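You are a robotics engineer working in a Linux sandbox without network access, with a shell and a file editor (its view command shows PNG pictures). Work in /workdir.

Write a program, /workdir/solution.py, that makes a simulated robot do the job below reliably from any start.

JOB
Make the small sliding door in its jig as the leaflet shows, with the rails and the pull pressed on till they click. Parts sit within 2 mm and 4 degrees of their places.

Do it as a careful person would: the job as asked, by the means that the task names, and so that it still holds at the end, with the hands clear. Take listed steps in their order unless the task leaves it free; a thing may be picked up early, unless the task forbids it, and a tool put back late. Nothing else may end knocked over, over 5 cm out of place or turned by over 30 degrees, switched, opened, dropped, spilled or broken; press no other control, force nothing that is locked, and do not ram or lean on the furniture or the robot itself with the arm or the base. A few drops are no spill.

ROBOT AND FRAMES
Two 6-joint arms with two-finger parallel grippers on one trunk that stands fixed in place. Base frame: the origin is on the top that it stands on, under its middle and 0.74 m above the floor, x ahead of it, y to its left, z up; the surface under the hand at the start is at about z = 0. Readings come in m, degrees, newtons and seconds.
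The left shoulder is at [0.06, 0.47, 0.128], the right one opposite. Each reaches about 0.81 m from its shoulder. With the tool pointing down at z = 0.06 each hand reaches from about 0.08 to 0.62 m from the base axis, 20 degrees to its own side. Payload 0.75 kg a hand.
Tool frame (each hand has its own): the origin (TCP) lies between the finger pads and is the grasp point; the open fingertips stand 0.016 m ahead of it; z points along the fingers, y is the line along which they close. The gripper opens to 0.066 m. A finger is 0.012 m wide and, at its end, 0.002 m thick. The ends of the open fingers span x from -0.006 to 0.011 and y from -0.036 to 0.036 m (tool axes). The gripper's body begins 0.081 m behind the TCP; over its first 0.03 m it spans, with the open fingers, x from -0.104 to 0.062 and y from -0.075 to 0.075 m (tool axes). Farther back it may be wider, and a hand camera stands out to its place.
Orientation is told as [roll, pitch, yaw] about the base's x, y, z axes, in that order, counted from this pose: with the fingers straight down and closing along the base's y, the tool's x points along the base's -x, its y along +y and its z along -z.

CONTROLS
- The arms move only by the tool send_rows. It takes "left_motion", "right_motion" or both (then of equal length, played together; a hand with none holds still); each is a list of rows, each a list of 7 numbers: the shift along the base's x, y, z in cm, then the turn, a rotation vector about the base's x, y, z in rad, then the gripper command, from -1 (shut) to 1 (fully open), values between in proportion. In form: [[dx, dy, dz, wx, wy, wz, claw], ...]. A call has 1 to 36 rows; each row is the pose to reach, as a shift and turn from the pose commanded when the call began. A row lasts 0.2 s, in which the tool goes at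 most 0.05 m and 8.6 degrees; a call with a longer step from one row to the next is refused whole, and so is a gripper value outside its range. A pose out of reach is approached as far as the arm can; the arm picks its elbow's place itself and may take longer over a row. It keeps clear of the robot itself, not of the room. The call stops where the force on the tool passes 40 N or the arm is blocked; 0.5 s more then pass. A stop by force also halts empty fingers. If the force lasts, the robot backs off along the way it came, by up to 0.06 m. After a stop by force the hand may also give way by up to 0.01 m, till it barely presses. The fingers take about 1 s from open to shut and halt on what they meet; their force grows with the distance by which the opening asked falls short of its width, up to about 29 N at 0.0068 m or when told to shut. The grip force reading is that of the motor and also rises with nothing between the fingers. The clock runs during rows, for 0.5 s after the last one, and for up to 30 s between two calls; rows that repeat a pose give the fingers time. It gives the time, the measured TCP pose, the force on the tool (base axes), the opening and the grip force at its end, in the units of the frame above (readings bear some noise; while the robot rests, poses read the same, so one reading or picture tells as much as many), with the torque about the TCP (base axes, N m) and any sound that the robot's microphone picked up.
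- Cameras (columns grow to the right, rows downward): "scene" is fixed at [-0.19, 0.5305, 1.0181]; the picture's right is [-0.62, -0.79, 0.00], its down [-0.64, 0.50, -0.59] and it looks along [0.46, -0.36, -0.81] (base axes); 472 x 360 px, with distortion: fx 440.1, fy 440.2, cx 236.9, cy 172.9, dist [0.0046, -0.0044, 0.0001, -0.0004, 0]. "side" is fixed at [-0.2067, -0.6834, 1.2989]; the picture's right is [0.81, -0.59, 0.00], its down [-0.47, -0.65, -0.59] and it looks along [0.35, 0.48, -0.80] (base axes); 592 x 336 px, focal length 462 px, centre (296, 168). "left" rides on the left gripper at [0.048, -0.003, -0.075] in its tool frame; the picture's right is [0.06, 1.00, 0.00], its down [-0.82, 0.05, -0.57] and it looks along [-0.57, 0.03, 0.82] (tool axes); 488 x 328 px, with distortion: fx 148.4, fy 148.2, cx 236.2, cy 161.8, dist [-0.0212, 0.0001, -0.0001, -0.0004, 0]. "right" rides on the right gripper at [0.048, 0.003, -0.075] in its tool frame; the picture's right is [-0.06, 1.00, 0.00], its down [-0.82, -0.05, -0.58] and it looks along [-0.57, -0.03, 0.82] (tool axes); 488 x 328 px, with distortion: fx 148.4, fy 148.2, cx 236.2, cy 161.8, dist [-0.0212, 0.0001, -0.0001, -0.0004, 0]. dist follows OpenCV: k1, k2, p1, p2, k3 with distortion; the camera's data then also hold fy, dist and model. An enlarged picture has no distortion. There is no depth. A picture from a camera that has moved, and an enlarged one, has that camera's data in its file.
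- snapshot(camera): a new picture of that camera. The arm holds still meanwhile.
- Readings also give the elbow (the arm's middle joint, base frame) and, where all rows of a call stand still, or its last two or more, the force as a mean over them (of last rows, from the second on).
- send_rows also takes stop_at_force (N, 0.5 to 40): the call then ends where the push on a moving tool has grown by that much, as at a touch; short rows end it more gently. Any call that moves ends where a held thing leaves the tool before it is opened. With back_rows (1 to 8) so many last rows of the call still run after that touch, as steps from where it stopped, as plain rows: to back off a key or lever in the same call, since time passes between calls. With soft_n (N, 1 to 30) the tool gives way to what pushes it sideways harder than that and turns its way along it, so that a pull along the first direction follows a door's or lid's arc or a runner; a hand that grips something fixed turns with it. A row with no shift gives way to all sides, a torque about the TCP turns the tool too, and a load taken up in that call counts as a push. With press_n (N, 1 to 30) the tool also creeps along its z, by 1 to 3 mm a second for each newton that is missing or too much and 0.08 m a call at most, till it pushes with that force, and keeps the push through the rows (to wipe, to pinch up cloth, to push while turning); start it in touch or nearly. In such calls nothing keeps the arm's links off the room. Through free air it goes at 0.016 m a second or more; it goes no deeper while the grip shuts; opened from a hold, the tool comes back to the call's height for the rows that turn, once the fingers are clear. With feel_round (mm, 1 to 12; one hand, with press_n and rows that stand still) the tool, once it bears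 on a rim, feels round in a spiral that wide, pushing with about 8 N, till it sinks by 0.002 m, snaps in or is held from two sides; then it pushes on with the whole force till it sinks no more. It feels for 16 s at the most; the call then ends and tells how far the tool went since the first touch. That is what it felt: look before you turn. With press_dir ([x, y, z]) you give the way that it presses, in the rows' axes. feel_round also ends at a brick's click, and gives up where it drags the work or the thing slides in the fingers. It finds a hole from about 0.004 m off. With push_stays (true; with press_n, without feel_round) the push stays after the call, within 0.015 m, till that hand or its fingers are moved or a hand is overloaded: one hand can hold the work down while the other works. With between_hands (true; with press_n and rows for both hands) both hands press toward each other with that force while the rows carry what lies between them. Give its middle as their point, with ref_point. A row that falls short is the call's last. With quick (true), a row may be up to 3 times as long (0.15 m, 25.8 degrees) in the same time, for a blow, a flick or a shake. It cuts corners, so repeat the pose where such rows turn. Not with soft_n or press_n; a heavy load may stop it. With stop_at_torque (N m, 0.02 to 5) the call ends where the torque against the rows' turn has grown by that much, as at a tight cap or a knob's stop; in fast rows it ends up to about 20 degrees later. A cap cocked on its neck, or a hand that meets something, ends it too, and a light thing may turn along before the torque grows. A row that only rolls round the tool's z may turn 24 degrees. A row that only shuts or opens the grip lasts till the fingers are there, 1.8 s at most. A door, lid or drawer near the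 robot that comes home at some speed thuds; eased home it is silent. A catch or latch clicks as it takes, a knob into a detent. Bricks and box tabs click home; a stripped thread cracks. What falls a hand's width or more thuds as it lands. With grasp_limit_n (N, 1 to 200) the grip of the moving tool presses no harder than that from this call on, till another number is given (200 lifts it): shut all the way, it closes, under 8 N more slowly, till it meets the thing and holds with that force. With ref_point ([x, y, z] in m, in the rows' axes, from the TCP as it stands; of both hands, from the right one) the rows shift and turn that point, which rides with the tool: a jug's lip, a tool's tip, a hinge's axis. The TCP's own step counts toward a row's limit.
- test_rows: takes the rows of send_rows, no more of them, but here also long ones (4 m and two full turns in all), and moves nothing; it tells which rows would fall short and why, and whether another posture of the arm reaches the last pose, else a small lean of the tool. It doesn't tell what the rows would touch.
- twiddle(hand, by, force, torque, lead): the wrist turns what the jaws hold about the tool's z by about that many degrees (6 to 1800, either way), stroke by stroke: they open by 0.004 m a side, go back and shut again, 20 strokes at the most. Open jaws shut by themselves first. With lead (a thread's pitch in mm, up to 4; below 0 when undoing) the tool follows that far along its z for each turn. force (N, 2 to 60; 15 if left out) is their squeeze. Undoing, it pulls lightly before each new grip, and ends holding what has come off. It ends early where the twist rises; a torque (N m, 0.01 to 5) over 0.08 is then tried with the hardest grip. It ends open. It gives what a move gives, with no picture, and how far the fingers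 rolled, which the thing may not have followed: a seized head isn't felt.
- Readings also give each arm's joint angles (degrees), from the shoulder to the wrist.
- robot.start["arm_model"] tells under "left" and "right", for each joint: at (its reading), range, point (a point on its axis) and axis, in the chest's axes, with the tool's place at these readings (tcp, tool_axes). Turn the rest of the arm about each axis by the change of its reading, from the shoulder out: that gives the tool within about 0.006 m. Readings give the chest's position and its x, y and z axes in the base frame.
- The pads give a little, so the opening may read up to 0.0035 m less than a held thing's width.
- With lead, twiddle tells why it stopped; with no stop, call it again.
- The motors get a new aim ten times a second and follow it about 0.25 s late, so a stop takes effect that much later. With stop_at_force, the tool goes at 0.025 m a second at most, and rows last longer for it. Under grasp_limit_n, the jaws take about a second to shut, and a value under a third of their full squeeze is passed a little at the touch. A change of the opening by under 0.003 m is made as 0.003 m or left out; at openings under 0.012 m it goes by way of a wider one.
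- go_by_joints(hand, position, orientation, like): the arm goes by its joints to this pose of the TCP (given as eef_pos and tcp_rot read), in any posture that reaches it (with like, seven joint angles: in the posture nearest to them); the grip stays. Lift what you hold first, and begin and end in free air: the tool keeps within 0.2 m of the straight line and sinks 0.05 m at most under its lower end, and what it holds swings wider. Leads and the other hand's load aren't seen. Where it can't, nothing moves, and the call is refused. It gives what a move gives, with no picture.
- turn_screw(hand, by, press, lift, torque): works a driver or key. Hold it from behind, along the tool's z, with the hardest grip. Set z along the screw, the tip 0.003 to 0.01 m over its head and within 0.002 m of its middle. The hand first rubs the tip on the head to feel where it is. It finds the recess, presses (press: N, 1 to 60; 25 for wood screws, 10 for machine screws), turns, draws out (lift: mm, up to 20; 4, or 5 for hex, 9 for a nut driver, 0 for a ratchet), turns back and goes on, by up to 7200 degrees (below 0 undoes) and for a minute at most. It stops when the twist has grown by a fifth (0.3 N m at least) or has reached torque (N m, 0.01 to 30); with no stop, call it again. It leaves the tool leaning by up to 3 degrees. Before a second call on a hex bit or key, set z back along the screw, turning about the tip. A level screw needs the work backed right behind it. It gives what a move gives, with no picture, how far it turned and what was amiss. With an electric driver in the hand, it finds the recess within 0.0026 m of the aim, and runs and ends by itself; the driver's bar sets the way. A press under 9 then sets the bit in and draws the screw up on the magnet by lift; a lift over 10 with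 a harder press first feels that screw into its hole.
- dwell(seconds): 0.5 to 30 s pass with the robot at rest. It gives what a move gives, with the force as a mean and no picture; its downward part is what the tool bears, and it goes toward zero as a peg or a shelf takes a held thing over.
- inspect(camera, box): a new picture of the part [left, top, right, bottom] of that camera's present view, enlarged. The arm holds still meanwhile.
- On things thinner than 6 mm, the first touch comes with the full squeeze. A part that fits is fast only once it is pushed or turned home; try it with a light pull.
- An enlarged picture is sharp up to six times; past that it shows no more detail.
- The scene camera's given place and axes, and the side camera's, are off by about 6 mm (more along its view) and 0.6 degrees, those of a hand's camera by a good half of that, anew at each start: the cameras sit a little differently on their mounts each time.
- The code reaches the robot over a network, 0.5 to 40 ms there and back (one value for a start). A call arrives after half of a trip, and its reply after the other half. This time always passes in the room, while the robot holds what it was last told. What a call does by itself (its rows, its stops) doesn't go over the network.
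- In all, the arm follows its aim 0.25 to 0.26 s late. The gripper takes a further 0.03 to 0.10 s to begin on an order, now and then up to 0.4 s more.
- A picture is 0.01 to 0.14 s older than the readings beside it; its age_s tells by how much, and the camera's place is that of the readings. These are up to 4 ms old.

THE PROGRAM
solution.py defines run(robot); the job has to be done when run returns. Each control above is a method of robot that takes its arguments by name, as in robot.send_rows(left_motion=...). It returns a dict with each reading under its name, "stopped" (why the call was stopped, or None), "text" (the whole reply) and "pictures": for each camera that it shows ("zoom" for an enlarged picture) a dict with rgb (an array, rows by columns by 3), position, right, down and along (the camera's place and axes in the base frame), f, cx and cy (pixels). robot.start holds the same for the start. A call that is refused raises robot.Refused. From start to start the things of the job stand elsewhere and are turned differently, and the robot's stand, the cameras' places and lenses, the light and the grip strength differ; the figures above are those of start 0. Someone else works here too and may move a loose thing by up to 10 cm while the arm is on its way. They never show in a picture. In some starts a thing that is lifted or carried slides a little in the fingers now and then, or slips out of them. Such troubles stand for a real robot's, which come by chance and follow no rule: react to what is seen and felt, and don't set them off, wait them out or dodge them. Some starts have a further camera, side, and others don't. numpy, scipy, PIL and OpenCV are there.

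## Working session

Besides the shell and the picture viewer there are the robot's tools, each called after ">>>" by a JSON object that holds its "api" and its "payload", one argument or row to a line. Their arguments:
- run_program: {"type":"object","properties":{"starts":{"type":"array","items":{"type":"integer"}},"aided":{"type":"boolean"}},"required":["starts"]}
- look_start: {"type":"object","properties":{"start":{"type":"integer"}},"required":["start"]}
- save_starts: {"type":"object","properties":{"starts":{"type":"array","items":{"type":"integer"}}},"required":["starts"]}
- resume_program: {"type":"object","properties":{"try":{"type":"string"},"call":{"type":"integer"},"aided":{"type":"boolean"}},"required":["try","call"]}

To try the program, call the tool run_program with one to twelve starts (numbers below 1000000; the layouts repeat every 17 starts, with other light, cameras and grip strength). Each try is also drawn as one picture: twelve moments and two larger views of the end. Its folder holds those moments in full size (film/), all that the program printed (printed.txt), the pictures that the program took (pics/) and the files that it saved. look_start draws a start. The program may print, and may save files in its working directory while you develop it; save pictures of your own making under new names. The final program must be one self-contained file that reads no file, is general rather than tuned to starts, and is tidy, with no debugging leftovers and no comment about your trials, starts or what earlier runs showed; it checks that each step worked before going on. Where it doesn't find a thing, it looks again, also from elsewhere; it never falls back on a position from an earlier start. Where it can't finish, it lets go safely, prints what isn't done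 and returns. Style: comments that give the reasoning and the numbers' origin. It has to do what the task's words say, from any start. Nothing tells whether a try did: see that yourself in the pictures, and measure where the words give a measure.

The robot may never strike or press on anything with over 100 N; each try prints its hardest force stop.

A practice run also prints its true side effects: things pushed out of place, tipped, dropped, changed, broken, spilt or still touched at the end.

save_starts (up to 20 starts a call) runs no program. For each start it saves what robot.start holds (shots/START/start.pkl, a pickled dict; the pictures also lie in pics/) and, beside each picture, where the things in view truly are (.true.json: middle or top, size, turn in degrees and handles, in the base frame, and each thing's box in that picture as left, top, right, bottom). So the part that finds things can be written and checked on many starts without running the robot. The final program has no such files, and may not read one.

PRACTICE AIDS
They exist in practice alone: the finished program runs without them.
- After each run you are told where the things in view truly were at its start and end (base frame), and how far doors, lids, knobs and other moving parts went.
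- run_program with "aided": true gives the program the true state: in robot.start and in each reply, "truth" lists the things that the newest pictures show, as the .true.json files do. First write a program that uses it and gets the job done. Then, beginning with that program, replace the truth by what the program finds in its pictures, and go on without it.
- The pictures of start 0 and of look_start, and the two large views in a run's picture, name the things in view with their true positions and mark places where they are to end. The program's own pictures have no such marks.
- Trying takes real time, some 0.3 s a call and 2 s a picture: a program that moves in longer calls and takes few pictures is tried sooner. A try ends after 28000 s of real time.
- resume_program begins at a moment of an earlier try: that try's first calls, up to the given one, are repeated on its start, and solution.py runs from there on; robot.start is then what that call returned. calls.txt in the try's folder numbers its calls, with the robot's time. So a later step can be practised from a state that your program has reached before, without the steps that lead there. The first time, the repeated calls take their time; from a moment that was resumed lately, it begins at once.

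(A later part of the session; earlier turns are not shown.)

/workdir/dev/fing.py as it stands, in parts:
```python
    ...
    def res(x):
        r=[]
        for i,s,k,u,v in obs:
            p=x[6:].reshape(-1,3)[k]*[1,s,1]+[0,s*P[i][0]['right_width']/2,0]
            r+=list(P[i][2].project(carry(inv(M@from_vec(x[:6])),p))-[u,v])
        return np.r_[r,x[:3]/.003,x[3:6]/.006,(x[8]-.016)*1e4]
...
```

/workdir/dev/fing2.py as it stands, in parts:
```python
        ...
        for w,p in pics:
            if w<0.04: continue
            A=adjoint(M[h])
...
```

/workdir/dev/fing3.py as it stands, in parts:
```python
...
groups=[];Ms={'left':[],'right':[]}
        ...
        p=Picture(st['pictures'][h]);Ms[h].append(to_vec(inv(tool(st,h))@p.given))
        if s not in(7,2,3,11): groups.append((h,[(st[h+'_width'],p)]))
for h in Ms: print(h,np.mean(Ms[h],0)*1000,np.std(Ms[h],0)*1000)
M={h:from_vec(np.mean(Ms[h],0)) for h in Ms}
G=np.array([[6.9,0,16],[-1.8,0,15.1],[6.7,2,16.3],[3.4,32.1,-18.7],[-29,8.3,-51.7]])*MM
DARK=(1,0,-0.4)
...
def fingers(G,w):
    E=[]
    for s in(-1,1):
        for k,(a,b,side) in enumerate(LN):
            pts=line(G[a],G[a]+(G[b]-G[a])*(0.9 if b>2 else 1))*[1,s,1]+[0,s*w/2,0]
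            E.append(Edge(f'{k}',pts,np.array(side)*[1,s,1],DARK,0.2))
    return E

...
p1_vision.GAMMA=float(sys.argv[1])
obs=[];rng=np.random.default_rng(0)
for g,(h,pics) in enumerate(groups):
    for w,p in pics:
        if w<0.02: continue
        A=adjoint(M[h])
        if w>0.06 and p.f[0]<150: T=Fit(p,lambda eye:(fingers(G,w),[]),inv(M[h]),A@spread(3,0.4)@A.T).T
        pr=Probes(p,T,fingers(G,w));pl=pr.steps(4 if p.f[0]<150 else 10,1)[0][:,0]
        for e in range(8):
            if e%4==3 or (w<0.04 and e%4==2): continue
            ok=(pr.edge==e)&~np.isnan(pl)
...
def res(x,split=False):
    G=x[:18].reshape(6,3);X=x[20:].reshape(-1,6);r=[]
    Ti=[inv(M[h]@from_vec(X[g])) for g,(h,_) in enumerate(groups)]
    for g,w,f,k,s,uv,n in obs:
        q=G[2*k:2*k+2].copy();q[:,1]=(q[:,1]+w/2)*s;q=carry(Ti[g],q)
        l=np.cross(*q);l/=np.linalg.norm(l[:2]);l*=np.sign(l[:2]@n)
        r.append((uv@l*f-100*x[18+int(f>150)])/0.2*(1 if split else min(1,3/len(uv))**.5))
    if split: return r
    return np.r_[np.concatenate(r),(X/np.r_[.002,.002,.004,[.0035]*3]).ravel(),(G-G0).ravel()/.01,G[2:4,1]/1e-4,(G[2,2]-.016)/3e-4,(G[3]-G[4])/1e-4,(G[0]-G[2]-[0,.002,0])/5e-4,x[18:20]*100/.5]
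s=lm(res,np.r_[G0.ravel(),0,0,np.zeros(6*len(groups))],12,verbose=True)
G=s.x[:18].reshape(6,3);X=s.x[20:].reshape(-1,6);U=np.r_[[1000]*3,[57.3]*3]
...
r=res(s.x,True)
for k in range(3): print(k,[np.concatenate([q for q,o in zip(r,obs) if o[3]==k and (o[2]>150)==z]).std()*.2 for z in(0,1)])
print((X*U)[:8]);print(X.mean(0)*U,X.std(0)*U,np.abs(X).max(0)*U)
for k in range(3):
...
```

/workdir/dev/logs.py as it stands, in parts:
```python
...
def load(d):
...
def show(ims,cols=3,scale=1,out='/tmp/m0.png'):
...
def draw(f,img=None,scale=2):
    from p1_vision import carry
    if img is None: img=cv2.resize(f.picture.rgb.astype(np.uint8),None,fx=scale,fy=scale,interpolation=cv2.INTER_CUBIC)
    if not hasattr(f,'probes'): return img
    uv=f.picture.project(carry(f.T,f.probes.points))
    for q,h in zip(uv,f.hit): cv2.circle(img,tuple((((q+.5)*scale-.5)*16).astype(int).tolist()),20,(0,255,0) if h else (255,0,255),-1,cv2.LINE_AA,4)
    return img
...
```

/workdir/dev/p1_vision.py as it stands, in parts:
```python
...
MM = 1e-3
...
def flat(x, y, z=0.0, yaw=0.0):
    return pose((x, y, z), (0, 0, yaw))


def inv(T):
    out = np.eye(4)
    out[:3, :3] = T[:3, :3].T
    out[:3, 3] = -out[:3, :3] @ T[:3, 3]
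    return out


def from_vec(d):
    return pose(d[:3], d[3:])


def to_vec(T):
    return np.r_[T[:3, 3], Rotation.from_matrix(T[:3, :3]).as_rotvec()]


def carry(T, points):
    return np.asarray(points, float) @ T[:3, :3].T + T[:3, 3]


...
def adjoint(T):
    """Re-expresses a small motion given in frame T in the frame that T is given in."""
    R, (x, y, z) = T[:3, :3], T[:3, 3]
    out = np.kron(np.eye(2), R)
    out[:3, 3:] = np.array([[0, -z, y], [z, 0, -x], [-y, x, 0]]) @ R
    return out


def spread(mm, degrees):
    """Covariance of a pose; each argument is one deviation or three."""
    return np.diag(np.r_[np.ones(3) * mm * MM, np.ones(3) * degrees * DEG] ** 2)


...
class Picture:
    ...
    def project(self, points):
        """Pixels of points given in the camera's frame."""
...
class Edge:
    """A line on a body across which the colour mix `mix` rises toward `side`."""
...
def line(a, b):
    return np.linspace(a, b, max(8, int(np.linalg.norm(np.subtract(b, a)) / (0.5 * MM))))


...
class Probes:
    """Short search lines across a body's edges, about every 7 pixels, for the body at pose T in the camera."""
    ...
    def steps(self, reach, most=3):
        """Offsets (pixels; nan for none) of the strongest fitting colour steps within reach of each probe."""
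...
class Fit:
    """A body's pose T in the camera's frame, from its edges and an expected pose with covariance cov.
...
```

>>> {"api": "run_program", "payload": {
  "starts": [17,18,21,22,23,25,26,27,29,30,31,33],
  "aided": true
}}

```text
start 17: the program ran to its end; ended at 57 s after 52 calls; force stops 0; side effects: none; picture: runs/006_start17/film.png
truly, at the start (base frame, m): red blossom strip middle [0.253, 0.328, 0.018], turned -88.0 degrees; blue wave strip middle [0.198, -0.308, 0.018], turned -79.0 degrees; long black rail middle [0.123, 0.178, 0.006], turned 68.0 degrees; short black rail middle [0.384, -0.308, 0.006], turned -180.0 degrees; long black rail middle [0.433, 0.416, 0.006], turned 82.0 degrees; short black rail middle [0.377, -0.455, 0.006], turned 107.0 degrees; brass pull middle [0.49, -0.205, 0.007], turned -133.0 degrees; red maple pane middle [0.326, -0.99, 0.07], turned 0.0 degrees
truly, at the end (base frame, m): red blossom strip middle [0.253, 0.328, 0.018], turned -88.0 degrees; blue wave strip middle [0.198, -0.308, 0.018], turned -79.0 degrees; long black rail middle [0.123, 0.178, 0.006], turned 68.0 degrees; short black rail middle [0.384, -0.308, 0.006], turned -180.0 degrees; long black rail middle [0.433, 0.416, 0.006], turned 82.0 degrees; short black rail middle [0.377, -0.455, 0.006], turned 107.0 degrees; brass pull middle [0.49, -0.205, 0.007], turned -133.0 degrees

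start 18: the program ran to its end; ended at 57 s after 52 calls; force stops 0; side effects: none; picture: runs/006_start18/film.png
truly, at the start (base frame, m): red blossom strip middle [0.114, 0.226, 0.018], turned -88.0 degrees; blue wave strip middle [0.291, -0.388, 0.018], turned -78.0 degrees; long black rail middle [0.264, 0.304, 0.006], turned -86.0 degrees; short black rail middle [0.039, -0.248, 0.006], turned 104.0 degrees; long black rail middle [0.348, 0.336, 0.006], turned 91.0 degrees; short black rail middle [0.169, -0.264, 0.006], turned 89.0 degrees; brass pull middle [0.071, -0.337, 0.007], turned 95.0 degrees; strip rest middle [0.291, -0.388, 0.008], turned -76.0 degrees; strip rest middle [0.114, 0.226, 0.008], turned -89.0 degrees; door leaflet middle [0.535, -0.062, 0.133], turned -83.0 degrees
truly, at the end (base frame, m): red blossom strip middle [0.114, 0.226, 0.018], turned -88.0 degrees; blue wave strip middle [0.291, -0.388, 0.018], turned -78.0 degrees; long black rail middle [0.264, 0.304, 0.006], turned -86.0 degrees; short black rail middle [0.039, -0.248, 0.006], turned 104.0 degrees; long black rail middle [0.348, 0.336, 0.006], turned 91.0 degrees; short black rail middle [0.169, -0.264, 0.006], turned 89.0 degrees; brass pull middle [0.071, -0.337, 0.007], turned 95.0 degrees; strip rest middle [0.114, 0.226, 0.008], turned -89.0 degrees

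start 21: the program ran to its end; ended at 56 s after 52 calls; force stops 0; side effects: none; picture: runs/006_start21/film.png
truly, at the start (base frame, m): red blossom strip middle [0.245, 0.454, 0.018], turned -91.0 degrees; blue wave strip middle [0.177, -0.295, 0.018], turned -71.0 degrees; long black rail middle [0.35, 0.445, 0.006], turned -74.0 degrees; short black rail middle [0.317, -0.205, 0.006], turned -166.0 degrees; long black rail middle [0.131, 0.106, 0.006], turned 83.0 degrees; short black rail middle [0.419, -0.235, 0.006], turned 36.0 degrees; brass pull middle [0.355, -0.384, 0.007], turned 107.0 degrees; sliding door core middle [0.281, 0.07, 0.015], turned -90.0 degrees
truly, at the end (base frame, m): red blossom strip middle [0.245, 0.454, 0.018], turned -91.0 degrees; blue wave strip middle [0.177, -0.295, 0.018], turned -71.0 degrees; long black rail middle [0.35, 0.445, 0.006], turned -74.0 degrees; short black rail middle [0.317, -0.205, 0.006], turned -166.0 degrees; long black rail middle [0.131, 0.106, 0.006], turned 83.0 degrees; short black rail middle [0.419, -0.235, 0.006], turned 36.0 degrees; brass pull middle [0.355, -0.384, 0.007], turned 107.0 degrees; strip rest middle [0.245, 0.454, 0.008], turned -92.0 degrees

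start 22: the program ran to its end; ended at 59 s after 52 calls; force stops 0; side effects: none; picture: runs/006_start22/film.png
truly, at the start (base frame, m): red blossom strip middle [0.084, 0.168, 0.018], turned -90.0 degrees; blue wave strip middle [0.214, -0.417, 0.018], turned -89.0 degrees; long black rail middle [0.181, 0.288, 0.006], turned -105.0 degrees; short black rail middle [0.341, -0.399, 0.006], turned 145.0 degrees; long black rail middle [0.389, 0.248, 0.006], turned -101.0 degrees; short black rail middle [0.087, -0.201, 0.006], turned -45.0 degrees; brass pull middle [0.437, -0.45, 0.007], turned 81.0 degrees; sliding door core middle [0.281, -0.08, 0.015], turned -90.0 degrees; door leaflet middle [0.553, -0.165, 0.133], turned -86.0 degrees; strip rest middle [0.084, 0.168, 0.008], turned -92.0 degrees; strip rest middle [0.214, -0.417, 0.008], turned -88.0 degrees
truly, at the end (base frame, m): red blossom strip middle [0.084, 0.168, 0.018], turned -90.0 degrees; blue wave strip middle [0.214, -0.417, 0.018], turned -89.0 degrees; long black rail middle [0.181, 0.288, 0.006], turned -105.0 degrees; short black rail middle [0.341, -0.399, 0.006], turned 145.0 degrees; long black rail middle [0.389, 0.248, 0.006], turned -101.0 degrees; short black rail middle [0.087, -0.201, 0.006], turned -45.0 degrees; brass pull middle [0.437, -0.45, 0.007], turned 81.0 degrees

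start 23: the program ran to its end; ended at 57 s after 52 calls; force stops 0; side effects: none; picture: runs/006_start23/film.png
truly, at the start (base frame, m): red blossom strip middle [0.107, 0.244, 0.018], turned -117.0 degrees; blue wave strip middle [0.228, -0.307, 0.018], turned -94.0 degrees; long black rail middle [0.289, 0.369, 0.006], turned -94.0 degrees; short black rail middle [0.381, -0.177, 0.006], turned -100.0 degrees; long black rail middle [0.365, 0.363, 0.006], turned -80.0 degrees; short black rail middle [0.393, -0.279, 0.006], turned -164.0 degrees; brass pull middle [0.091, -0.1, 0.007], turned 177.0 degrees; strip rest middle [0.107, 0.244, 0.008], turned -118.0 degrees
truly, at the end (base frame, m): red blossom strip middle [0.107, 0.244, 0.018], turned -117.0 degrees; blue wave strip middle [0.228, -0.307, 0.018], turned -94.0 degrees; long black rail middle [0.289, 0.369, 0.006], turned -94.0 degrees; short black rail middle [0.381, -0.177, 0.006], turned -100.0 degrees; long black rail middle [0.365, 0.363, 0.006], turned -80.0 degrees; short black rail middle [0.393, -0.279, 0.006], turned -164.0 degrees; brass pull middle [0.091, -0.1, 0.007], turned 177.0 degrees; strip rest middle [0.107, 0.244, 0.008], turned -118.0 degrees

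start 25: the program ran to its end; ended at 60 s after 52 calls; force stops 0; side effects: none; picture: runs/006_start25/film.png
truly, at the start (base frame, m): red blossom strip middle [0.135, 0.221, 0.018], turned -86.0 degrees; blue wave strip middle [0.221, -0.365, 0.018], turned -91.0 degrees; long black rail middle [0.283, 0.365, 0.006], turned -92.0 degrees; short black rail middle [0.141, -0.22, 0.006], turned -3.0 degrees; long black rail middle [0.407, 0.308, 0.006], turned -93.0 degrees; short black rail middle [0.34, -0.367, 0.006], turned -124.0 degrees; brass pull middle [0.321, -0.462, 0.007], turned -39.0 degrees; sliding door core middle [0.281, -0.03, 0.015], turned -90.0 degrees; door leaflet middle [0.58, 0.014, 0.133], turned -99.0 degrees
truly, at the end (base frame, m): red blossom strip middle [0.135, 0.221, 0.018], turned -86.0 degrees; blue wave strip middle [0.221, -0.365, 0.018], turned -91.0 degrees; long black rail middle [0.283, 0.365, 0.006], turned -92.0 degrees; short black rail middle [0.141, -0.22, 0.006], turned -3.0 degrees; long black rail middle [0.407, 0.308, 0.006], turned -93.0 degrees; short black rail middle [0.34, -0.367, 0.006], turned -124.0 degrees; brass pull middle [0.321, -0.462, 0.007], turned -39.0 degrees

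start 26: the program ran to its end; ended at 59 s after 52 calls; force stops 0; side effects: none; picture: runs/006_start26/film.png
truly, at the start (base frame, m): red blossom strip middle [0.137, 0.25, 0.018], turned -99.0 degrees; blue wave strip middle [0.108, -0.23, 0.018], turned -68.0 degrees; long black rail middle [0.434, 0.218, 0.006], turned 105.0 degrees; short black rail middle [0.452, -0.133, 0.006], turned 5.0 degrees; long black rail middle [0.322, 0.338, 0.006], turned -80.0 degrees; short black rail middle [0.298, -0.308, 0.006], turned 30.0 degrees; brass pull middle [0.282, -0.401, 0.007], turned 72.0 degrees; sliding door core middle [0.281, -0.03, 0.015], turned -90.0 degrees; door leaflet middle [0.618, -0.027, 0.133], turned -91.0 degrees; strip rest middle [0.137, 0.25, 0.008], turned -101.0 degrees; strip rest middle [0.108, -0.23, 0.008], turned -67.0 degrees
truly, at the end (base frame, m): red blossom strip middle [0.137, 0.25, 0.018], turned -99.0 degrees; blue wave strip middle [0.108, -0.23, 0.018], turned -68.0 degrees; long black rail middle [0.434, 0.218, 0.006], turned 105.0 degrees; short black rail middle [0.452, -0.133, 0.006], turned 5.0 degrees; long black rail middle [0.322, 0.338, 0.006], turned -80.0 degrees; short black rail middle [0.298, -0.308, 0.006], turned 30.0 degrees; brass pull middle [0.282, -0.401, 0.007], turned 72.0 degrees; strip rest middle [0.137, 0.25, 0.008], turned -101.0 degrees; strip rest middle [0.108, -0.23, 0.008], turned -67.0 degrees

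start 27: the program ran to its end; ended at 58 s after 52 calls; force stops 0; side effects: none; picture: runs/006_start27/film.png
truly, at the start (base frame, m): red blossom strip middle [0.292, 0.421, 0.018], turned -103.0 degrees; blue wave strip middle [0.109, -0.194, 0.018], turned -116.0 degrees; long black rail middle [0.11, 0.161, 0.006], turned -84.0 degrees; short black rail middle [0.33, -0.172, 0.006], turned 94.0 degrees; long black rail middle [0.432, 0.356, 0.006], turned -75.0 degrees; short black rail middle [0.432, 0.001, 0.006], turned 142.0 degrees; brass pull middle [0.346, -0.291, 0.007], turned -121.0 degrees; sliding door core middle [0.281, 0.07, 0.015], turned -90.0 degrees; strip rest middle [0.292, 0.421, 0.008], turned -104.0 degrees; strip rest middle [0.109, -0.194, 0.008], turned -115.0 degrees; door leaflet middle [0.619, 0.086, 0.133], turned -91.0 degrees
truly, at the end (base frame, m): red blossom strip middle [0.292, 0.421, 0.018], turned -103.0 degrees; blue wave strip middle [0.109, -0.194, 0.018], turned -116.0 degrees; long black rail middle [0.11, 0.161, 0.006], turned -84.0 degrees; short black rail middle [0.33, -0.172, 0.006], turned 94.0 degrees; long black rail middle [0.432, 0.356, 0.006], turned -75.0 degrees; short black rail middle [0.432, 0.001, 0.006], turned 142.0 degrees; brass pull middle [0.346, -0.291, 0.007], turned -121.0 degrees; strip rest middle [0.292, 0.421, 0.008], turned -104.0 degrees

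start 29: the program ran to its end; ended at 56 s after 52 calls; force stops 0; side effects: none; picture: runs/006_start29/film.png
truly, at the start (base frame, m): red blossom strip middle [0.225, 0.326, 0.018], turned -88.0 degrees; blue wave strip middle [0.266, -0.359, 0.018], turned -95.0 degrees; long black rail middle [0.303, 0.35, 0.006], turned -85.0 degrees; short black rail middle [0.104, -0.028, 0.006], turned -175.0 degrees; long black rail middle [0.093, 0.246, 0.006], turned -113.0 degrees; short black rail middle [0.419, -0.428, 0.006], turned -27.0 degrees; brass pull middle [0.058, -0.286, 0.007], turned 7.0 degrees; strip rest middle [0.266, -0.359, 0.008], turned -94.0 degrees; strip rest middle [0.225, 0.326, 0.008], turned -90.0 degrees
truly, at the end (base frame, m): red blossom strip middle [0.225, 0.326, 0.018], turned -88.0 degrees; blue wave strip middle [0.266, -0.359, 0.018], turned -95.0 degrees; long black rail middle [0.303, 0.35, 0.006], turned -85.0 degrees; short black rail middle [0.104, -0.028, 0.006], turned -175.0 degrees; long black rail middle [0.093, 0.246, 0.006], turned -113.0 degrees; short black rail middle [0.419, -0.428, 0.006], turned -27.0 degrees; brass pull middle [0.058, -0.286, 0.007], turned 7.0 degrees; strip rest middle [0.266, -0.359, 0.008], turned -94.0 degrees; strip rest middle [0.225, 0.326, 0.008], turned -90.0 degrees

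start 30: the program ran to its end; ended at 57 s after 52 calls; force stops 0; side effects: none; picture: runs/006_start30/film.png
truly, at the start (base frame, m): red blossom strip middle [0.14, 0.276, 0.018], turned -117.0 degrees; blue wave strip middle [0.255, -0.367, 0.018], turned -90.0 degrees; long black rail middle [0.312, 0.318, 0.006], turned 99.0 degrees; short black rail middle [0.378, -0.259, 0.006], turned -9.0 degrees; long black rail middle [0.428, 0.224, 0.006], turned 72.0 degrees; short black rail middle [0.448, -0.36, 0.006], turned -88.0 degrees; brass pull middle [0.011, -0.332, 0.007], turned -16.0 degrees
truly, at the end (base frame, m): red blossom strip middle [0.14, 0.276, 0.018], turned -117.0 degrees; blue wave strip middle [0.255, -0.367, 0.018], turned -90.0 degrees; long black rail middle [0.312, 0.318, 0.006], turned 99.0 degrees; short black rail middle [0.378, -0.259, 0.006], turned -9.0 degrees; long black rail middle [0.428, 0.224, 0.006], turned 72.0 degrees; short black rail middle [0.448, -0.36, 0.006], turned -88.0 degrees; brass pull middle [0.011, -0.332, 0.007], turned -16.0 degrees

start 31: the program ran to its end; ended at 58 s after 52 calls; force stops 0; side effects: none; picture: runs/006_start31/film.png
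truly, at the start (base frame, m): red blossom strip middle [0.254, 0.45, 0.018], turned -81.0 degrees; blue wave strip middle [0.238, -0.254, 0.018], turned -88.0 degrees; long black rail middle [0.417, 0.303, 0.006], turned -89.0 degrees; short black rail middle [0.371, -0.171, 0.006], turned -123.0 degrees; long black rail middle [0.353, 0.491, 0.006], turned -96.0 degrees; short black rail middle [0.085, -0.028, 0.006], turned -14.0 degrees; brass pull middle [0.397, -0.28, 0.007], turned 89.0 degrees; door leaflet middle [0.55, 0.134, 0.133], turned -91.0 degrees
truly, at the end (base frame, m): red blossom strip middle [0.254, 0.45, 0.018], turned -81.0 degrees; blue wave strip middle [0.238, -0.254, 0.018], turned -88.0 degrees; long black rail middle [0.417, 0.303, 0.006], turned -89.0 degrees; short black rail middle [0.371, -0.171, 0.006], turned -123.0 degrees; long black rail middle [0.353, 0.491, 0.006], turned -96.0 degrees; short black rail middle [0.085, -0.028, 0.006], turned -14.0 degrees; brass pull middle [0.397, -0.28, 0.007], turned 89.0 degrees; strip rest middle [0.254, 0.45, 0.008], turned -83.0 degrees

start 33: the program ran to its end; ended at 57 s after 52 calls; force stops 0; side effects: none; picture: runs/006_start33/film.png
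truly, at the start (base frame, m): red blossom strip middle [0.226, 0.449, 0.018], turned -82.0 degrees; blue wave strip middle [0.225, -0.248, 0.018], turned -88.0 degrees; long black rail middle [0.057, 0.204, 0.006], turned 135.0 degrees; short black rail middle [0.427, 0.01, 0.006], turned -45.0 degrees; long black rail middle [0.363, 0.45, 0.006], turned 74.0 degrees; short black rail middle [0.371, -0.195, 0.006], turned 119.0 degrees; brass pull middle [0.083, -0.198, 0.007], turned -10.0 degrees
truly, at the end (base frame, m): red blossom strip middle [0.226, 0.449, 0.018], turned -82.0 degrees; blue wave strip middle [0.225, -0.248, 0.018], turned -88.0 degrees; long black rail middle [0.057, 0.204, 0.006], turned 135.0 degrees; short black rail middle [0.427, 0.01, 0.006], turned -45.0 degrees; long black rail middle [0.363, 0.45, 0.006], turned 74.0 degrees; short black rail middle [0.371, -0.195, 0.006], turned 119.0 degrees; brass pull middle [0.083, -0.198, 0.007], turned -10.0 degrees
```

```bash
cd /workdir/dev && python3 - <<'E'
s=open('fing3.py').read()
s=s.replace("        if s not in(7,2,3,11): groups.append((h,[(st[h+'_width'],p)]))\n","""for d in sorted(glob.glob('/workdir/runs/006*')):
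    L=load(d);P=[]
    for n,k,r in L:
        if n=='send_rows': last=r
        if n in('snapshot','inspect'): P.append((last[k['camera']+'_width'],Picture(list(r['pictures'].values())[0])))
    groups+=[('right',P[7:11]),('left',P[18:22])]
""")
s=s.replace("if e%4==3 or","if e%4==3 or (e%4==1 and p.f[0]<150) or").replace("x[18:20]*100/.5","x[18:20]*100/np.array([.3,.01]),(G[3,2]-.016)/1e-4")
s=s.replace("return np.r_[np.concatenate(r),","r=np.concatenate(r);r=np.sign(r)*np.sqrt(np.log1p(r*r))\n    return np.r_[r,")
s=s[:s.index("for k in range(3):\n    for sd")]
s=s.replace(".std()*.2 for z in(0,1)])",".__abs__().mean()*.2 for z in((0,1) if k!=1 else (1,))])")
s=s.replace("G=np.array([[6.9,0,16],[-1.8,0,15.1],[6.7,2,16.3],[3.4,32.1,-18.7],[-29,8.3,-51.7]])","G=np.array([[6.9,0,16],[-4.6,0,16],[7.4,1.5,16],[14.7,19.3,-22.9],[-25.7,6.6,-53]])")
open('fing3.py','w').write(s)
E
export OMP_NUM_THREADS=1; time python3 fing3.py 2.2 | tail -19
```

```text
11 4095.54984427781 0.01
[[  7.111   1.933  15.874]
 [ 14.751  19.339 -22.825]
 [  7.109  -0.04   16.123]
 [ -3.106  -0.087  16.018]
 [ -3.108   0.01   16.024]
 [-26.143   6.392 -49.6  ]] bias [ 0.076 -0.001] 4095.54984427781
0 [np.float64(2.2648725220689196), np.float64(6.740466786298711)]
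1 [np.float64(1.6306779938679163)]
2 [np.float64(1.0664310371739234), np.float64(2.7925455461161115)]
[[ -1.199  -0.298   0.713   0.034  -0.369   0.279]
 [  3.268 -21.752 -63.78    0.317   0.069   0.021]
 [  0.477   0.021   6.974  -0.518  -0.011   0.307]
 [ -0.204   1.446  -0.141  -0.177  -0.003  -0.213]
 [  2.444  -0.247   0.838   0.028  -0.419  -0.127]
 [ -2.48    2.965   4.673  -0.337  -0.072  -0.168]
 [ -1.817  -0.63   -1.177  -0.293  -0.325   0.18 ]
 [  0.615  -1.59   -7.214  -0.147   0.306  -0.489]]
[ 0.183 -0.281 -1.618 -0.111  0.01  -0.012] [ 2.373  4.472 12.32   0.272  0.277  0.257] [ 5.652 21.752 63.78   0.829  0.92   0.858]
real	1m7.436s
user	1m6.318s
sys	0m0.314s
```

```bash
cd /workdir/dev && python3 - <<'E'
s=open('fing3.py').read()
s=s.replace("if w>0.06 and p.f[0]<150: T=Fit(p,lambda eye:(fingers(G,w),[]),inv(M[h]),A@spread(3,0.4)@A.T).T",
"""if w>0.06:
            f=Fit(p,lambda eye:(fingers(G,w),[]),inv(M[h]),A@spread([2.5,2.5,5],0.35)@A.T);T=f.T;X0[g]=to_vec(inv(M[h])@inv(T))
            if f.share<.85: print('low',g,p.f[0],f.share)""").replace("obs=[];rng","X0=np.zeros((len(groups),6));obs=[];rng").replace("np.zeros(6*len(groups))","X0.ravel()")
s=s.replace("[[6.9,0,16],[-4.6,0,16],[7.4,1.5,16],[14.7,19.3,-22.9],[-25.7,6.6,-53]]","[[7.1,0,16],[-3.1,0,16],[7.1,1.9,15.9],[14.75,19.34,-22.8],[-26.14,6.4,-49.6]]")
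s=s.replace("np.sqrt(np.log1p(r*r))","np.sqrt(2*(np.sqrt(1+r*r)-1))").replace("4 if p.f[0]<150 else 10","2 if p.f[0]<150 else 4").replace("if w<0.02: continue","if w<0.04: continue")
open('fing3.py','w').write(s)
E
export OMP_NUM_THREADS=1; time python3 fing3.py 2.2 | tail -32
```

```text
low 23 269.4 0.7920792079207921
low 24 148.4 0.8
low 24 269.4 0.8380952380952381
low 25 148.4 0.7446808510638298
low 25 269.4 0.7802197802197802
low 27 148.4 0.7608695652173914
low 27 269.4 0.7790697674418605
0 639.1902928838031 1e-05
1 622.8404997805908 1.0000000000000002e-06
2 619.6890939029174 1.0000000000000002e-07
3 619.0303061614956 1.0000000000000002e-08
4 618.7642223741763 1.0000000000000003e-09
5 618.6957115999203 1.0000000000000003e-10
6 618.6634370889903 1.0000000000000003e-11
[[  7.682   1.932  16.178]
 [ 17.031  22.026 -30.226]
 [  7.669  -0.006  16.239]
 [ -2.164  -0.143  15.981]
 [ -2.167  -0.123  15.984]
 [-26.731   6.763 -51.709]] bias [ 0.076 -0.001] 618.6634370889903
0 [np.float64(0.07108001230564441), np.float64(0.08602910625869668)]
1 [np.float64(0.13214953602135035)]
2 [np.float64(0.09673844542792144), np.float64(0.12300263254730169)]
[[-0.735 -0.811  0.531  0.077 -0.652  0.293]
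 [ 1.91   3.943 -5.876 -0.09   0.082 -0.015]
 [ 1.09   1.155  4.851  0.295 -0.287  0.051]
 [-0.375  1.22  -0.456  0.034  0.118 -0.206]
 [ 1.799 -0.59   0.418  0.141 -0.064 -0.146]
 [-2.901  2.505  4.426 -0.259  0.2   -0.169]
 [-2.062 -1.153 -1.455 -0.28  -0.207  0.166]
 [ 0.493 -1.83  -7.563  0.031  0.388 -0.489]]
[ 0.105  0.216 -0.344 -0.002  0.03   0.023] [2.338 2.283 5.063 0.174 0.307 0.186] [ 6.249  5.033 12.6    0.373  1.066  0.489]
real	0m38.216s
user	0m37.797s
sys	0m0.285s
```

```bash
cd /workdir/dev && cat > door0.py <<'E'
from fing import *
U=np.r_[[1000]*3,[57.2958]*3]
MN={'left':from_vec(np.array([47.917,-2.94,-74.661,-490.156,-461.57,1459.711])*MM),'right':from_vec(np.array([48.082,2.858,-74.163,-469.081,-497.723,1574.456])*MM)}
FG=np.array([[7.67,0,16.2],[-2.17,-0.1,16],[7.68,1.93,16.18],[17.03,22.03,-30.23],[-26.73,6.76,-51.71]])*MM
DARK=(1,0,-0.4)
def fingers(w):
    E=[]
    for s in(-1,1):
        for k,(a,b,side) in enumerate([(2,3,(0,1,1)),(0,1,(0,-1,0)),(1,4,(0,-1,0))]):
            E.append(Edge(f'{k}',line(FG[a],FG[a]+(FG[b]-FG[a])*(0.8 if b>2 else 1))*[1,s,1]+[0,s*w/2,0],np.array(side)*[1,s,1],DARK,0.2))
    return E
def mount(p,h,w):
    A=adjoint(MN[h]);f=Fit(p,lambda eye:(fingers(w),[]),inv(MN[h]),A@spread([2.5,2.5,5],0.35)@A.T);return inv(f.T)
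def blind(p,M,w):
    for s in(-1,1):
        q=np.array([FG[3],FG[2],FG[0],FG[1],FG[4],[-.03,.007,-.085],[.02,.06,-.075],[.017,.15,-.03]])*[1,s,1]+[0,s*w/2,0]
        uv=p.project(carry(inv(M),q)).round().astype(np.int32)
        cv2.fillPoly(p.blind,[uv],1);cv2.polylines(p.blind,[uv],True,1,int(3+p.f[0]*.025))
geo=dict(jl=.165,jw=.0875,jz=.012,cz=.018,hx=.095,hr=.013,fz=.014,cl=.15,cw=.072)
def door(eye,g=geo):
    E=[]
    for name,l,w,z0,z1 in(('jig',g['jl'],g['jw'],0,g['jz']),('core',g['cl'],g['cw'],g['jz'],g['cz'])):
        for ax in(0,1):
            for s in(-1,1):
                n=np.eye(3)[ax]*s;t=np.eye(3)[1-ax]*(l,w)[1-ax];c=n*(l,w)[ax]
                vis=(eye-c)@n>0;top=line(c-t,c+t)[::1] if 0 else np.linspace(c-t,c+t,500);nm=f'{name}{ax}{s}'
                if name=='jig':
                    if vis: E+=[Edge(nm+'t',top+[0,0,z1],-n,(1,0,0),.08),Edge(nm+'b',top+[0,0,z0],n,(-.3,0,1),.1)]
                    else: E+=[Edge(nm+'s',top+[0,0,z1],-n,(1,0,-1),.1)]
                else:
                    if vis: E+=[Edge(nm+'t',top+[0,0,z1],-n,(0,1,0),.1),Edge(nm+'b',top+[0,0,z0],n,(1,0,0),.25)]
                    else: E+=[Edge(nm+'s',top+[0,0,z1],-n,(0,1,0),.06)]
    a=np.linspace(0,2*np.pi,200);r=np.c_[np.cos(a),np.sin(a),0*a]
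    E.append(Edge('hole',r*g['hr']+[g['hx'],0,g['fz']],r,(0,1,0),.08))
    return E,[]
CORE={7:(.281,.07),2:(.281,-.03),3:(.281,-.03),11:(.281,-.03)}
if __name__=='__main__':
    import time
    out={};ims=[]
    for st,c in CORE.items():
        L=load(f'005_start{st}');P=[]
        for n,k,r in L:
            if n=='send_rows': last=r
            if n in('snapshot','inspect'): P.append((last,k['camera'],Picture(list(r['pictures'].values())[0])))
        M={'right':mount(P[20][2],'right',.0659),'left':mount(P[54][2],'left',.0659)}
        D=flat(*c,0,np.pi/2);t0=time.time();res=[]
        for i,(r,h,p) in enumerate(P):
            blind(p,M[h],r[h+'_width'])
            C=p.given@inv(MN[h])@M[h];T=inv(C)@D;A=adjoint(inv(T))
            if p.f[0]>150: f=Fit(p,door,inv(C)@Cp@fp.T,A@spread(1,.5)@A.T)
            else: f=fp=Fit(p,door,T,A@spread(6,3)@A.T);Cp=C
            res.append((r,h,f,M[h]))
            if st==7 and i in(0,2,3,4,5,8,14,28,32): ims.append(draw(f,scale=1))
        print(st,time.time()-t0,' '.join(f'{f.share:.2f}' for _,_,f,_ in res));out[st]=res
    pickle.dump(out,open('/tmp/doorfits.pkl','wb'));show(ims)
E
export OMP_NUM_THREADS=1; python3 door0.py
```

```text
7 4.147036790847778 0.91 0.92 0.90 0.62 0.59 0.71 0.91 0.85 0.79 0.76 0.75 0.84 0.69 0.85 0.84 0.86 0.80 0.72 0.88 0.92 0.58 0.91 0.55 0.89 0.60 0.92 0.67 0.90 0.63 0.47 0.91 0.82 0.45 0.45 0.87 0.85 0.82 0.57 0.80 0.71 0.99 0.87 0.88 0.60 0.99 0.82 0.80 0.74 0.77 0.87 0.75 0.67 0.77 0.88 0.63 0.80 0.56 0.87 0.51 0.83 0.51 0.79 0.65 0.33 0.64 0.81 0.49 0.58
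2 4.073179721832275 0.97 0.93 0.86 0.66 0.88 0.64 0.98 0.85 0.91 0.62 0.94 0.80 0.81 0.78 0.90 0.92 0.78 0.68 0.99 0.83 0.70 0.84 0.75 0.86 0.58 0.78 0.80 0.91 0.63 0.47 1.00 0.82 0.42 0.41 0.90 0.93 0.66 0.69 0.72 0.63 0.92 0.84 0.79 0.77 0.94 0.81 0.81 0.91 0.89 0.83 0.77 0.69 0.93 0.68 0.68 0.69 0.65 0.68 0.49 0.63 0.71 0.90 0.45 0.36 0.59 0.88 0.44 0.45
3 3.980130434036255 0.91 0.80 0.78 0.63 0.71 0.56 0.97 0.91 0.90 0.56 0.89 0.87 0.78 0.82 0.79 0.84 0.71 0.65 0.77 0.73 0.70 0.71 0.81 0.53 0.62 0.56 0.65 0.85 0.80 0.39 0.00 0.85 0.42 0.57 0.91 0.90 0.76 0.56 0.64 0.66 0.94 0.82 0.81 0.88 0.86 0.75 0.82 0.92 0.79 0.86 0.73 0.76 0.89 0.75 0.65 0.70 0.60 0.67 0.58 0.78 0.57 0.61 0.64 0.30 0.62 0.85 0.47 0.43
11 3.86551570892334 0.92 0.78 0.87 0.67 0.76 0.58 0.97 0.81 0.74 0.62 0.93 0.77 0.77 0.71 0.78 0.84 0.72 0.62 0.95 0.72 0.71 0.69 0.77 0.79 0.72 0.84 0.51 0.86 0.58 0.47 0.98 0.83 0.50 0.42 0.96 0.92 0.73 0.64 0.74 0.68 0.98 0.97 0.90 0.75 0.93 0.92 0.80 0.93 0.85 0.84 0.75 0.68 0.94 0.77 0.54 0.75 0.55 0.74 0.51 0.68 0.53 0.98 0.77 0.42 0.57 0.77 0.46 0.42
```

View /tmp/m0.png

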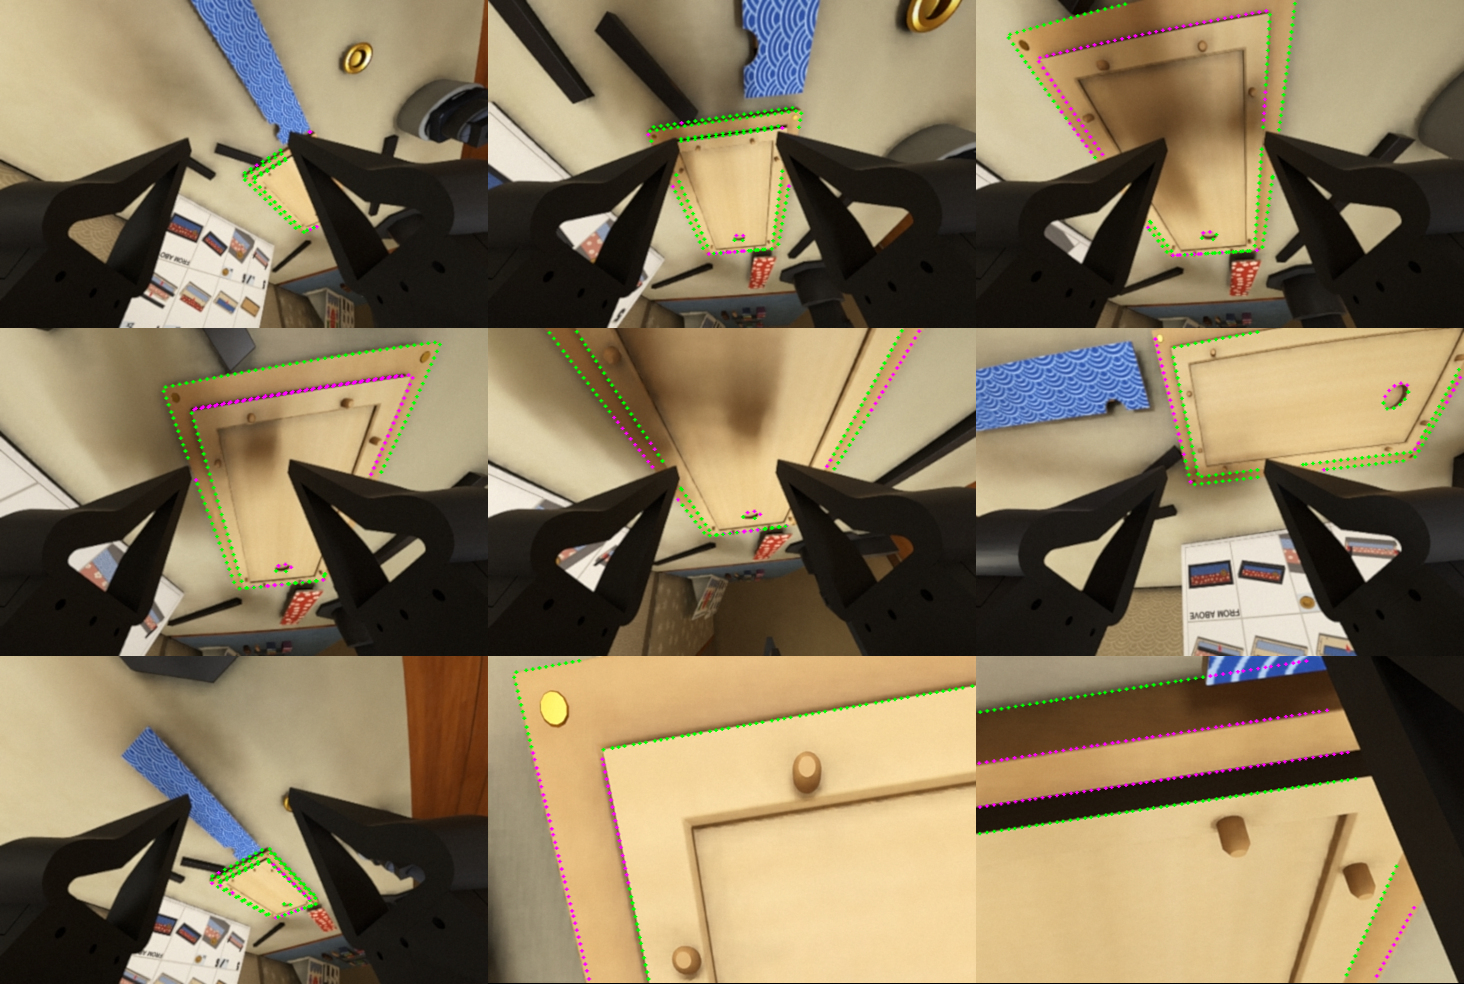

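```bash
cd /workdir/dev && cat > door1.py <<'E'
from door0 import *
import p1_vision,sys
p1_vision.GAMMA=float(sys.argv[1])
out=pickle.load(open('/tmp/doorfits.pkl','rb'))
F=[f for st in out for _,_,f,_ in out[st] if f.hits>25]
keys='jl jw jz cz hx hr fz cw'.split();g=dict(geo)
for it in range(5):
    H=np.eye(len(keys))/.002**2;b=np.zeros(len(keys));stat={}
    for f in F:
        p=f.picture;eye=inv(f.T)[:3,3];E=door(eye,g)[0];pr=Probes(p,f.T,E)
        pl=pr.steps(2 if p.f[0]<150 else 5 if it<3 else 2.5,1)[0][:,0];ok=~np.isnan(pl);pl=np.nan_to_num(pl)
        idx=[np.argmin(np.abs(E[e].points-q).sum(1)) for e,q in zip(pr.edge,pr.points)]
        Jg=[]
        for k in keys:
            E2=door(eye,{**g,k:g[k]+1e-7})[0]
            q=np.array([E2[e].points[i] for e,i in zip(pr.edge,idx)])
            Jg.append(np.sum((p.project(carry(f.T,q))-pr.uv)*pr.normal,1)/1e-7)
        Jg=np.array(Jg).T;A=adjoint(inv(f.T));P0=np.linalg.inv(A@spread(3,1)@A.T)
        sc=p.f[0]/carry(f.T,pr.points)[:,2]*MM
        w0=ok*np.minimum(1,4/np.maximum(np.bincount(pr.edge,ok),1))[pr.edge]/(.25**2+(.1*sc)**2)
        d=np.zeros(6)
        for _ in range(3):
            w=w0/(1+((pl-pr.slope@d)/(2 if it<2 else .7))**2)
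            Hp=np.linalg.inv(P0+(pr.slope.T*w)@pr.slope);d=Hp@pr.slope.T@(w*pl)
        B=(Jg.T*w)@pr.slope
        H+=(Jg.T*w)@Jg-B@Hp@B.T;b+=Jg.T@(w*(pl-pr.slope@d));f.T=f.T@from_vec(d)
        m=pl-pr.slope@d
        for nm in set(pr.names):
            s=(pr.names==nm);key=(nm[:3]+nm[-1],p.f[0]>150)
            if (s&ok).sum()>3: stat.setdefault(key,[]).append((np.median(m[s&ok]),ok[s].mean(),np.median(np.abs(m[s&ok]-np.median(m[s&ok])))))
    d=np.linalg.solve(H,b)
    for k,x in zip(keys,d): g[k]+=x
print({k:round(g[k]*1000,2).item() for k in keys},np.sqrt(np.diag(np.linalg.inv(H)))*1000)
for k in sorted(stat): a=np.array(stat[k]);print(k[0],k[1],len(a),'bias %.2f sd %.2f found %.2f mad %.2f'%(np.median(a[:,0]),a[:,0].std(),a[:,1].mean(),a[:,2].mean()))
E
export OMP_NUM_THREADS=1; python3 door1.py 1.0 > /tmp/a & python3 door1.py 2.2; wait; cat /tmp/a
```

```text
{'jl': 165.89, 'jw': 87.76, 'jz': 12.65, 'cz': 17.96, 'hx': 95.1, 'hr': 12.42, 'fz': 13.92, 'cw': 71.74} [0.015 0.026 0.031 0.033 0.029 0.012 0.046 0.02 ]
corb False 129 bias 1.07 sd 0.40 found 0.96 mad 0.06
corb True 2 bias 0.84 sd 1.28 found 0.55 mad 0.09
cors False 552 bias 0.05 sd 0.17 found 0.90 mad 0.10
cors True 123 bias -0.04 sd 0.06 found 0.99 mad 0.06
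cort False 137 bias 0.22 sd 0.15 found 1.00 mad 0.07
cort True 28 bias 0.01 sd 0.35 found 0.99 mad 0.12
hole False 130 bias -0.02 sd 0.19 found 0.95 mad 0.10
hole True 35 bias 0.02 sd 0.09 found 0.94 mad 0.09
jigb False 125 bias 0.12 sd 0.43 found 0.88 mad 0.11
jigb True 18 bias -0.02 sd 0.10 found 0.83 mad 0.11
jigs False 500 bias -0.04 sd 0.11 found 0.91 mad 0.10
jigs True 109 bias 0.03 sd 0.07 found 0.97 mad 0.09
jigt False 130 bias 0.21 sd 0.17 found 1.00 mad 0.07
jigt True 24 bias 0.03 sd 0.36 found 1.00 mad 0.15
{'jl': 165.89, 'jw': 87.79, 'jz': 11.64, 'cz': 16.87, 'hx': 95.02, 'hr': 12.31, 'fz': 12.67, 'cw': 71.73} [0.015 0.026 0.035 0.037 0.029 0.013 0.05  0.02 ]
corb False 130 bias 0.90 sd 0.38 found 0.96 mad 0.04
corb True 20 bias 1.84 sd 0.93 found 0.71 mad 0.25
cors False 552 bias 0.04 sd 0.20 found 0.90 mad 0.10
cors True 123 bias -0.01 sd 0.10 found 0.99 mad 0.06
cort False 136 bias 0.14 sd 0.17 found 1.00 mad 0.05
cort True 27 bias 0.21 sd 0.89 found 0.88 mad 0.31
hole False 126 bias -0.06 sd 0.24 found 0.96 mad 0.11
hole True 35 bias 0.06 sd 0.14 found 0.94 mad 0.15
jigb False 126 bias -0.01 sd 0.42 found 0.99 mad 0.09
jigb True 19 bias 0.11 sd 0.25 found 0.89 mad 0.30
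jigs False 516 bias -0.04 sd 0.10 found 0.94 mad 0.08
jigs True 109 bias 0.02 sd 0.12 found 1.00 mad 0.09
jigt False 128 bias 0.17 sd 0.19 found 1.00 mad 0.06
jigt True 24 bias 0.22 sd 0.46 found 0.92 mad 0.25
```

```bash
cd /workdir/dev && python3 - <<'E'
s=open('door0.py').read()
s=s.replace("geo=dict(jl=.165,jw=.0875,jz=.012,cz=.018,hx=.095,hr=.013,fz=.014,cl=.15,cw=.072)","geo=dict(jl=.1659,jw=.08776,jz=.0127,cz=.018,hx=.095,hr=.0124,fz=.014,cl=.15,cw=.07175,gap=.0007)")
s=s.replace("Edge(nm+'b',top+[0,0,z0],n,(1,0,0),.25)","Edge(nm+'b',top+[0,0,z0]+n*g['gap'],n,(1,0,0),.25)")
open('door0.py','w').write(s)
s=open('door1.py').read().replace("fz cw'","fz cw gap'");open('door1.py','w').write(s)
E
export OMP_NUM_THREADS=1; python3 door0.py | cut -c1-150; python3 door1.py 2.2
```

```text
7 3.5332109928131104 0.91 0.93 0.91 0.80 0.81 0.83 0.98 0.85 0.99 0.75 0.83 0.85 0.74 0.91 0.83 0.86 0.79 0.73 0.89 0.94 0.81 0.92 0.75 0.90 0.75 0.92
2 3.810664653778076 0.96 0.95 0.92 0.83 0.98 0.89 1.00 0.99 0.98 0.87 0.99 0.98 0.95 0.83 0.92 0.92 0.77 0.77 0.99 0.91 1.00 0.91 1.00 0.90 1.00 0.90 
3 3.8401849269866943 0.92 0.82 0.83 0.78 0.96 0.79 0.98 0.96 0.98 0.86 0.93 0.97 0.94 0.81 0.81 0.84 0.69 0.70 0.79 0.83 1.00 0.81 0.98 0.70 0.84 0.67
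11 3.805194616317749 0.93 0.78 0.89 0.85 0.95 0.84 1.00 0.96 0.96 0.85 0.99 0.98 0.83 0.79 0.80 0.84 0.73 0.62 0.95 0.88 0.99 0.83 1.00 0.83 1.00 0.87
{'jl': 166.04, 'jw': 87.78, 'jz': 12.92, 'cz': 18.1, 'hx': 95.19, 'hr': 12.42, 'fz': 13.97, 'cw': 71.78, 'gap': 2.04} [0.015 0.025 0.032 0.034 0.028 0.012 0.046 0.02  0.018]
corb False 131 bias 0.08 sd 0.15 found 0.98 mad 0.06
corb True 28 bias 0.03 sd 0.41 found 0.98 mad 0.09
cors False 552 bias 0.02 sd 0.17 found 0.90 mad 0.09
cors True 123 bias -0.05 sd 0.07 found 0.99 mad 0.06
cort False 137 bias 0.09 sd 0.12 found 1.00 mad 0.06
cort True 28 bias -0.28 sd 0.20 found 1.00 mad 0.08
hole False 131 bias -0.01 sd 0.18 found 0.96 mad 0.09
hole True 35 bias -0.01 sd 0.06 found 0.95 mad 0.09
jigb False 123 bias 0.17 sd 0.44 found 0.88 mad 0.11
jigb True 18 bias -0.21 sd 0.24 found 0.81 mad 0.11
jigs False 498 bias -0.00 sd 0.11 found 0.91 mad 0.10
jigs True 109 bias 0.03 sd 0.10 found 0.97 mad 0.09
jigt False 129 bias 0.10 sd 0.09 found 1.00 mad 0.05
jigt True 24 bias -0.03 sd 0.19 found 1.00 mad 0.11
```

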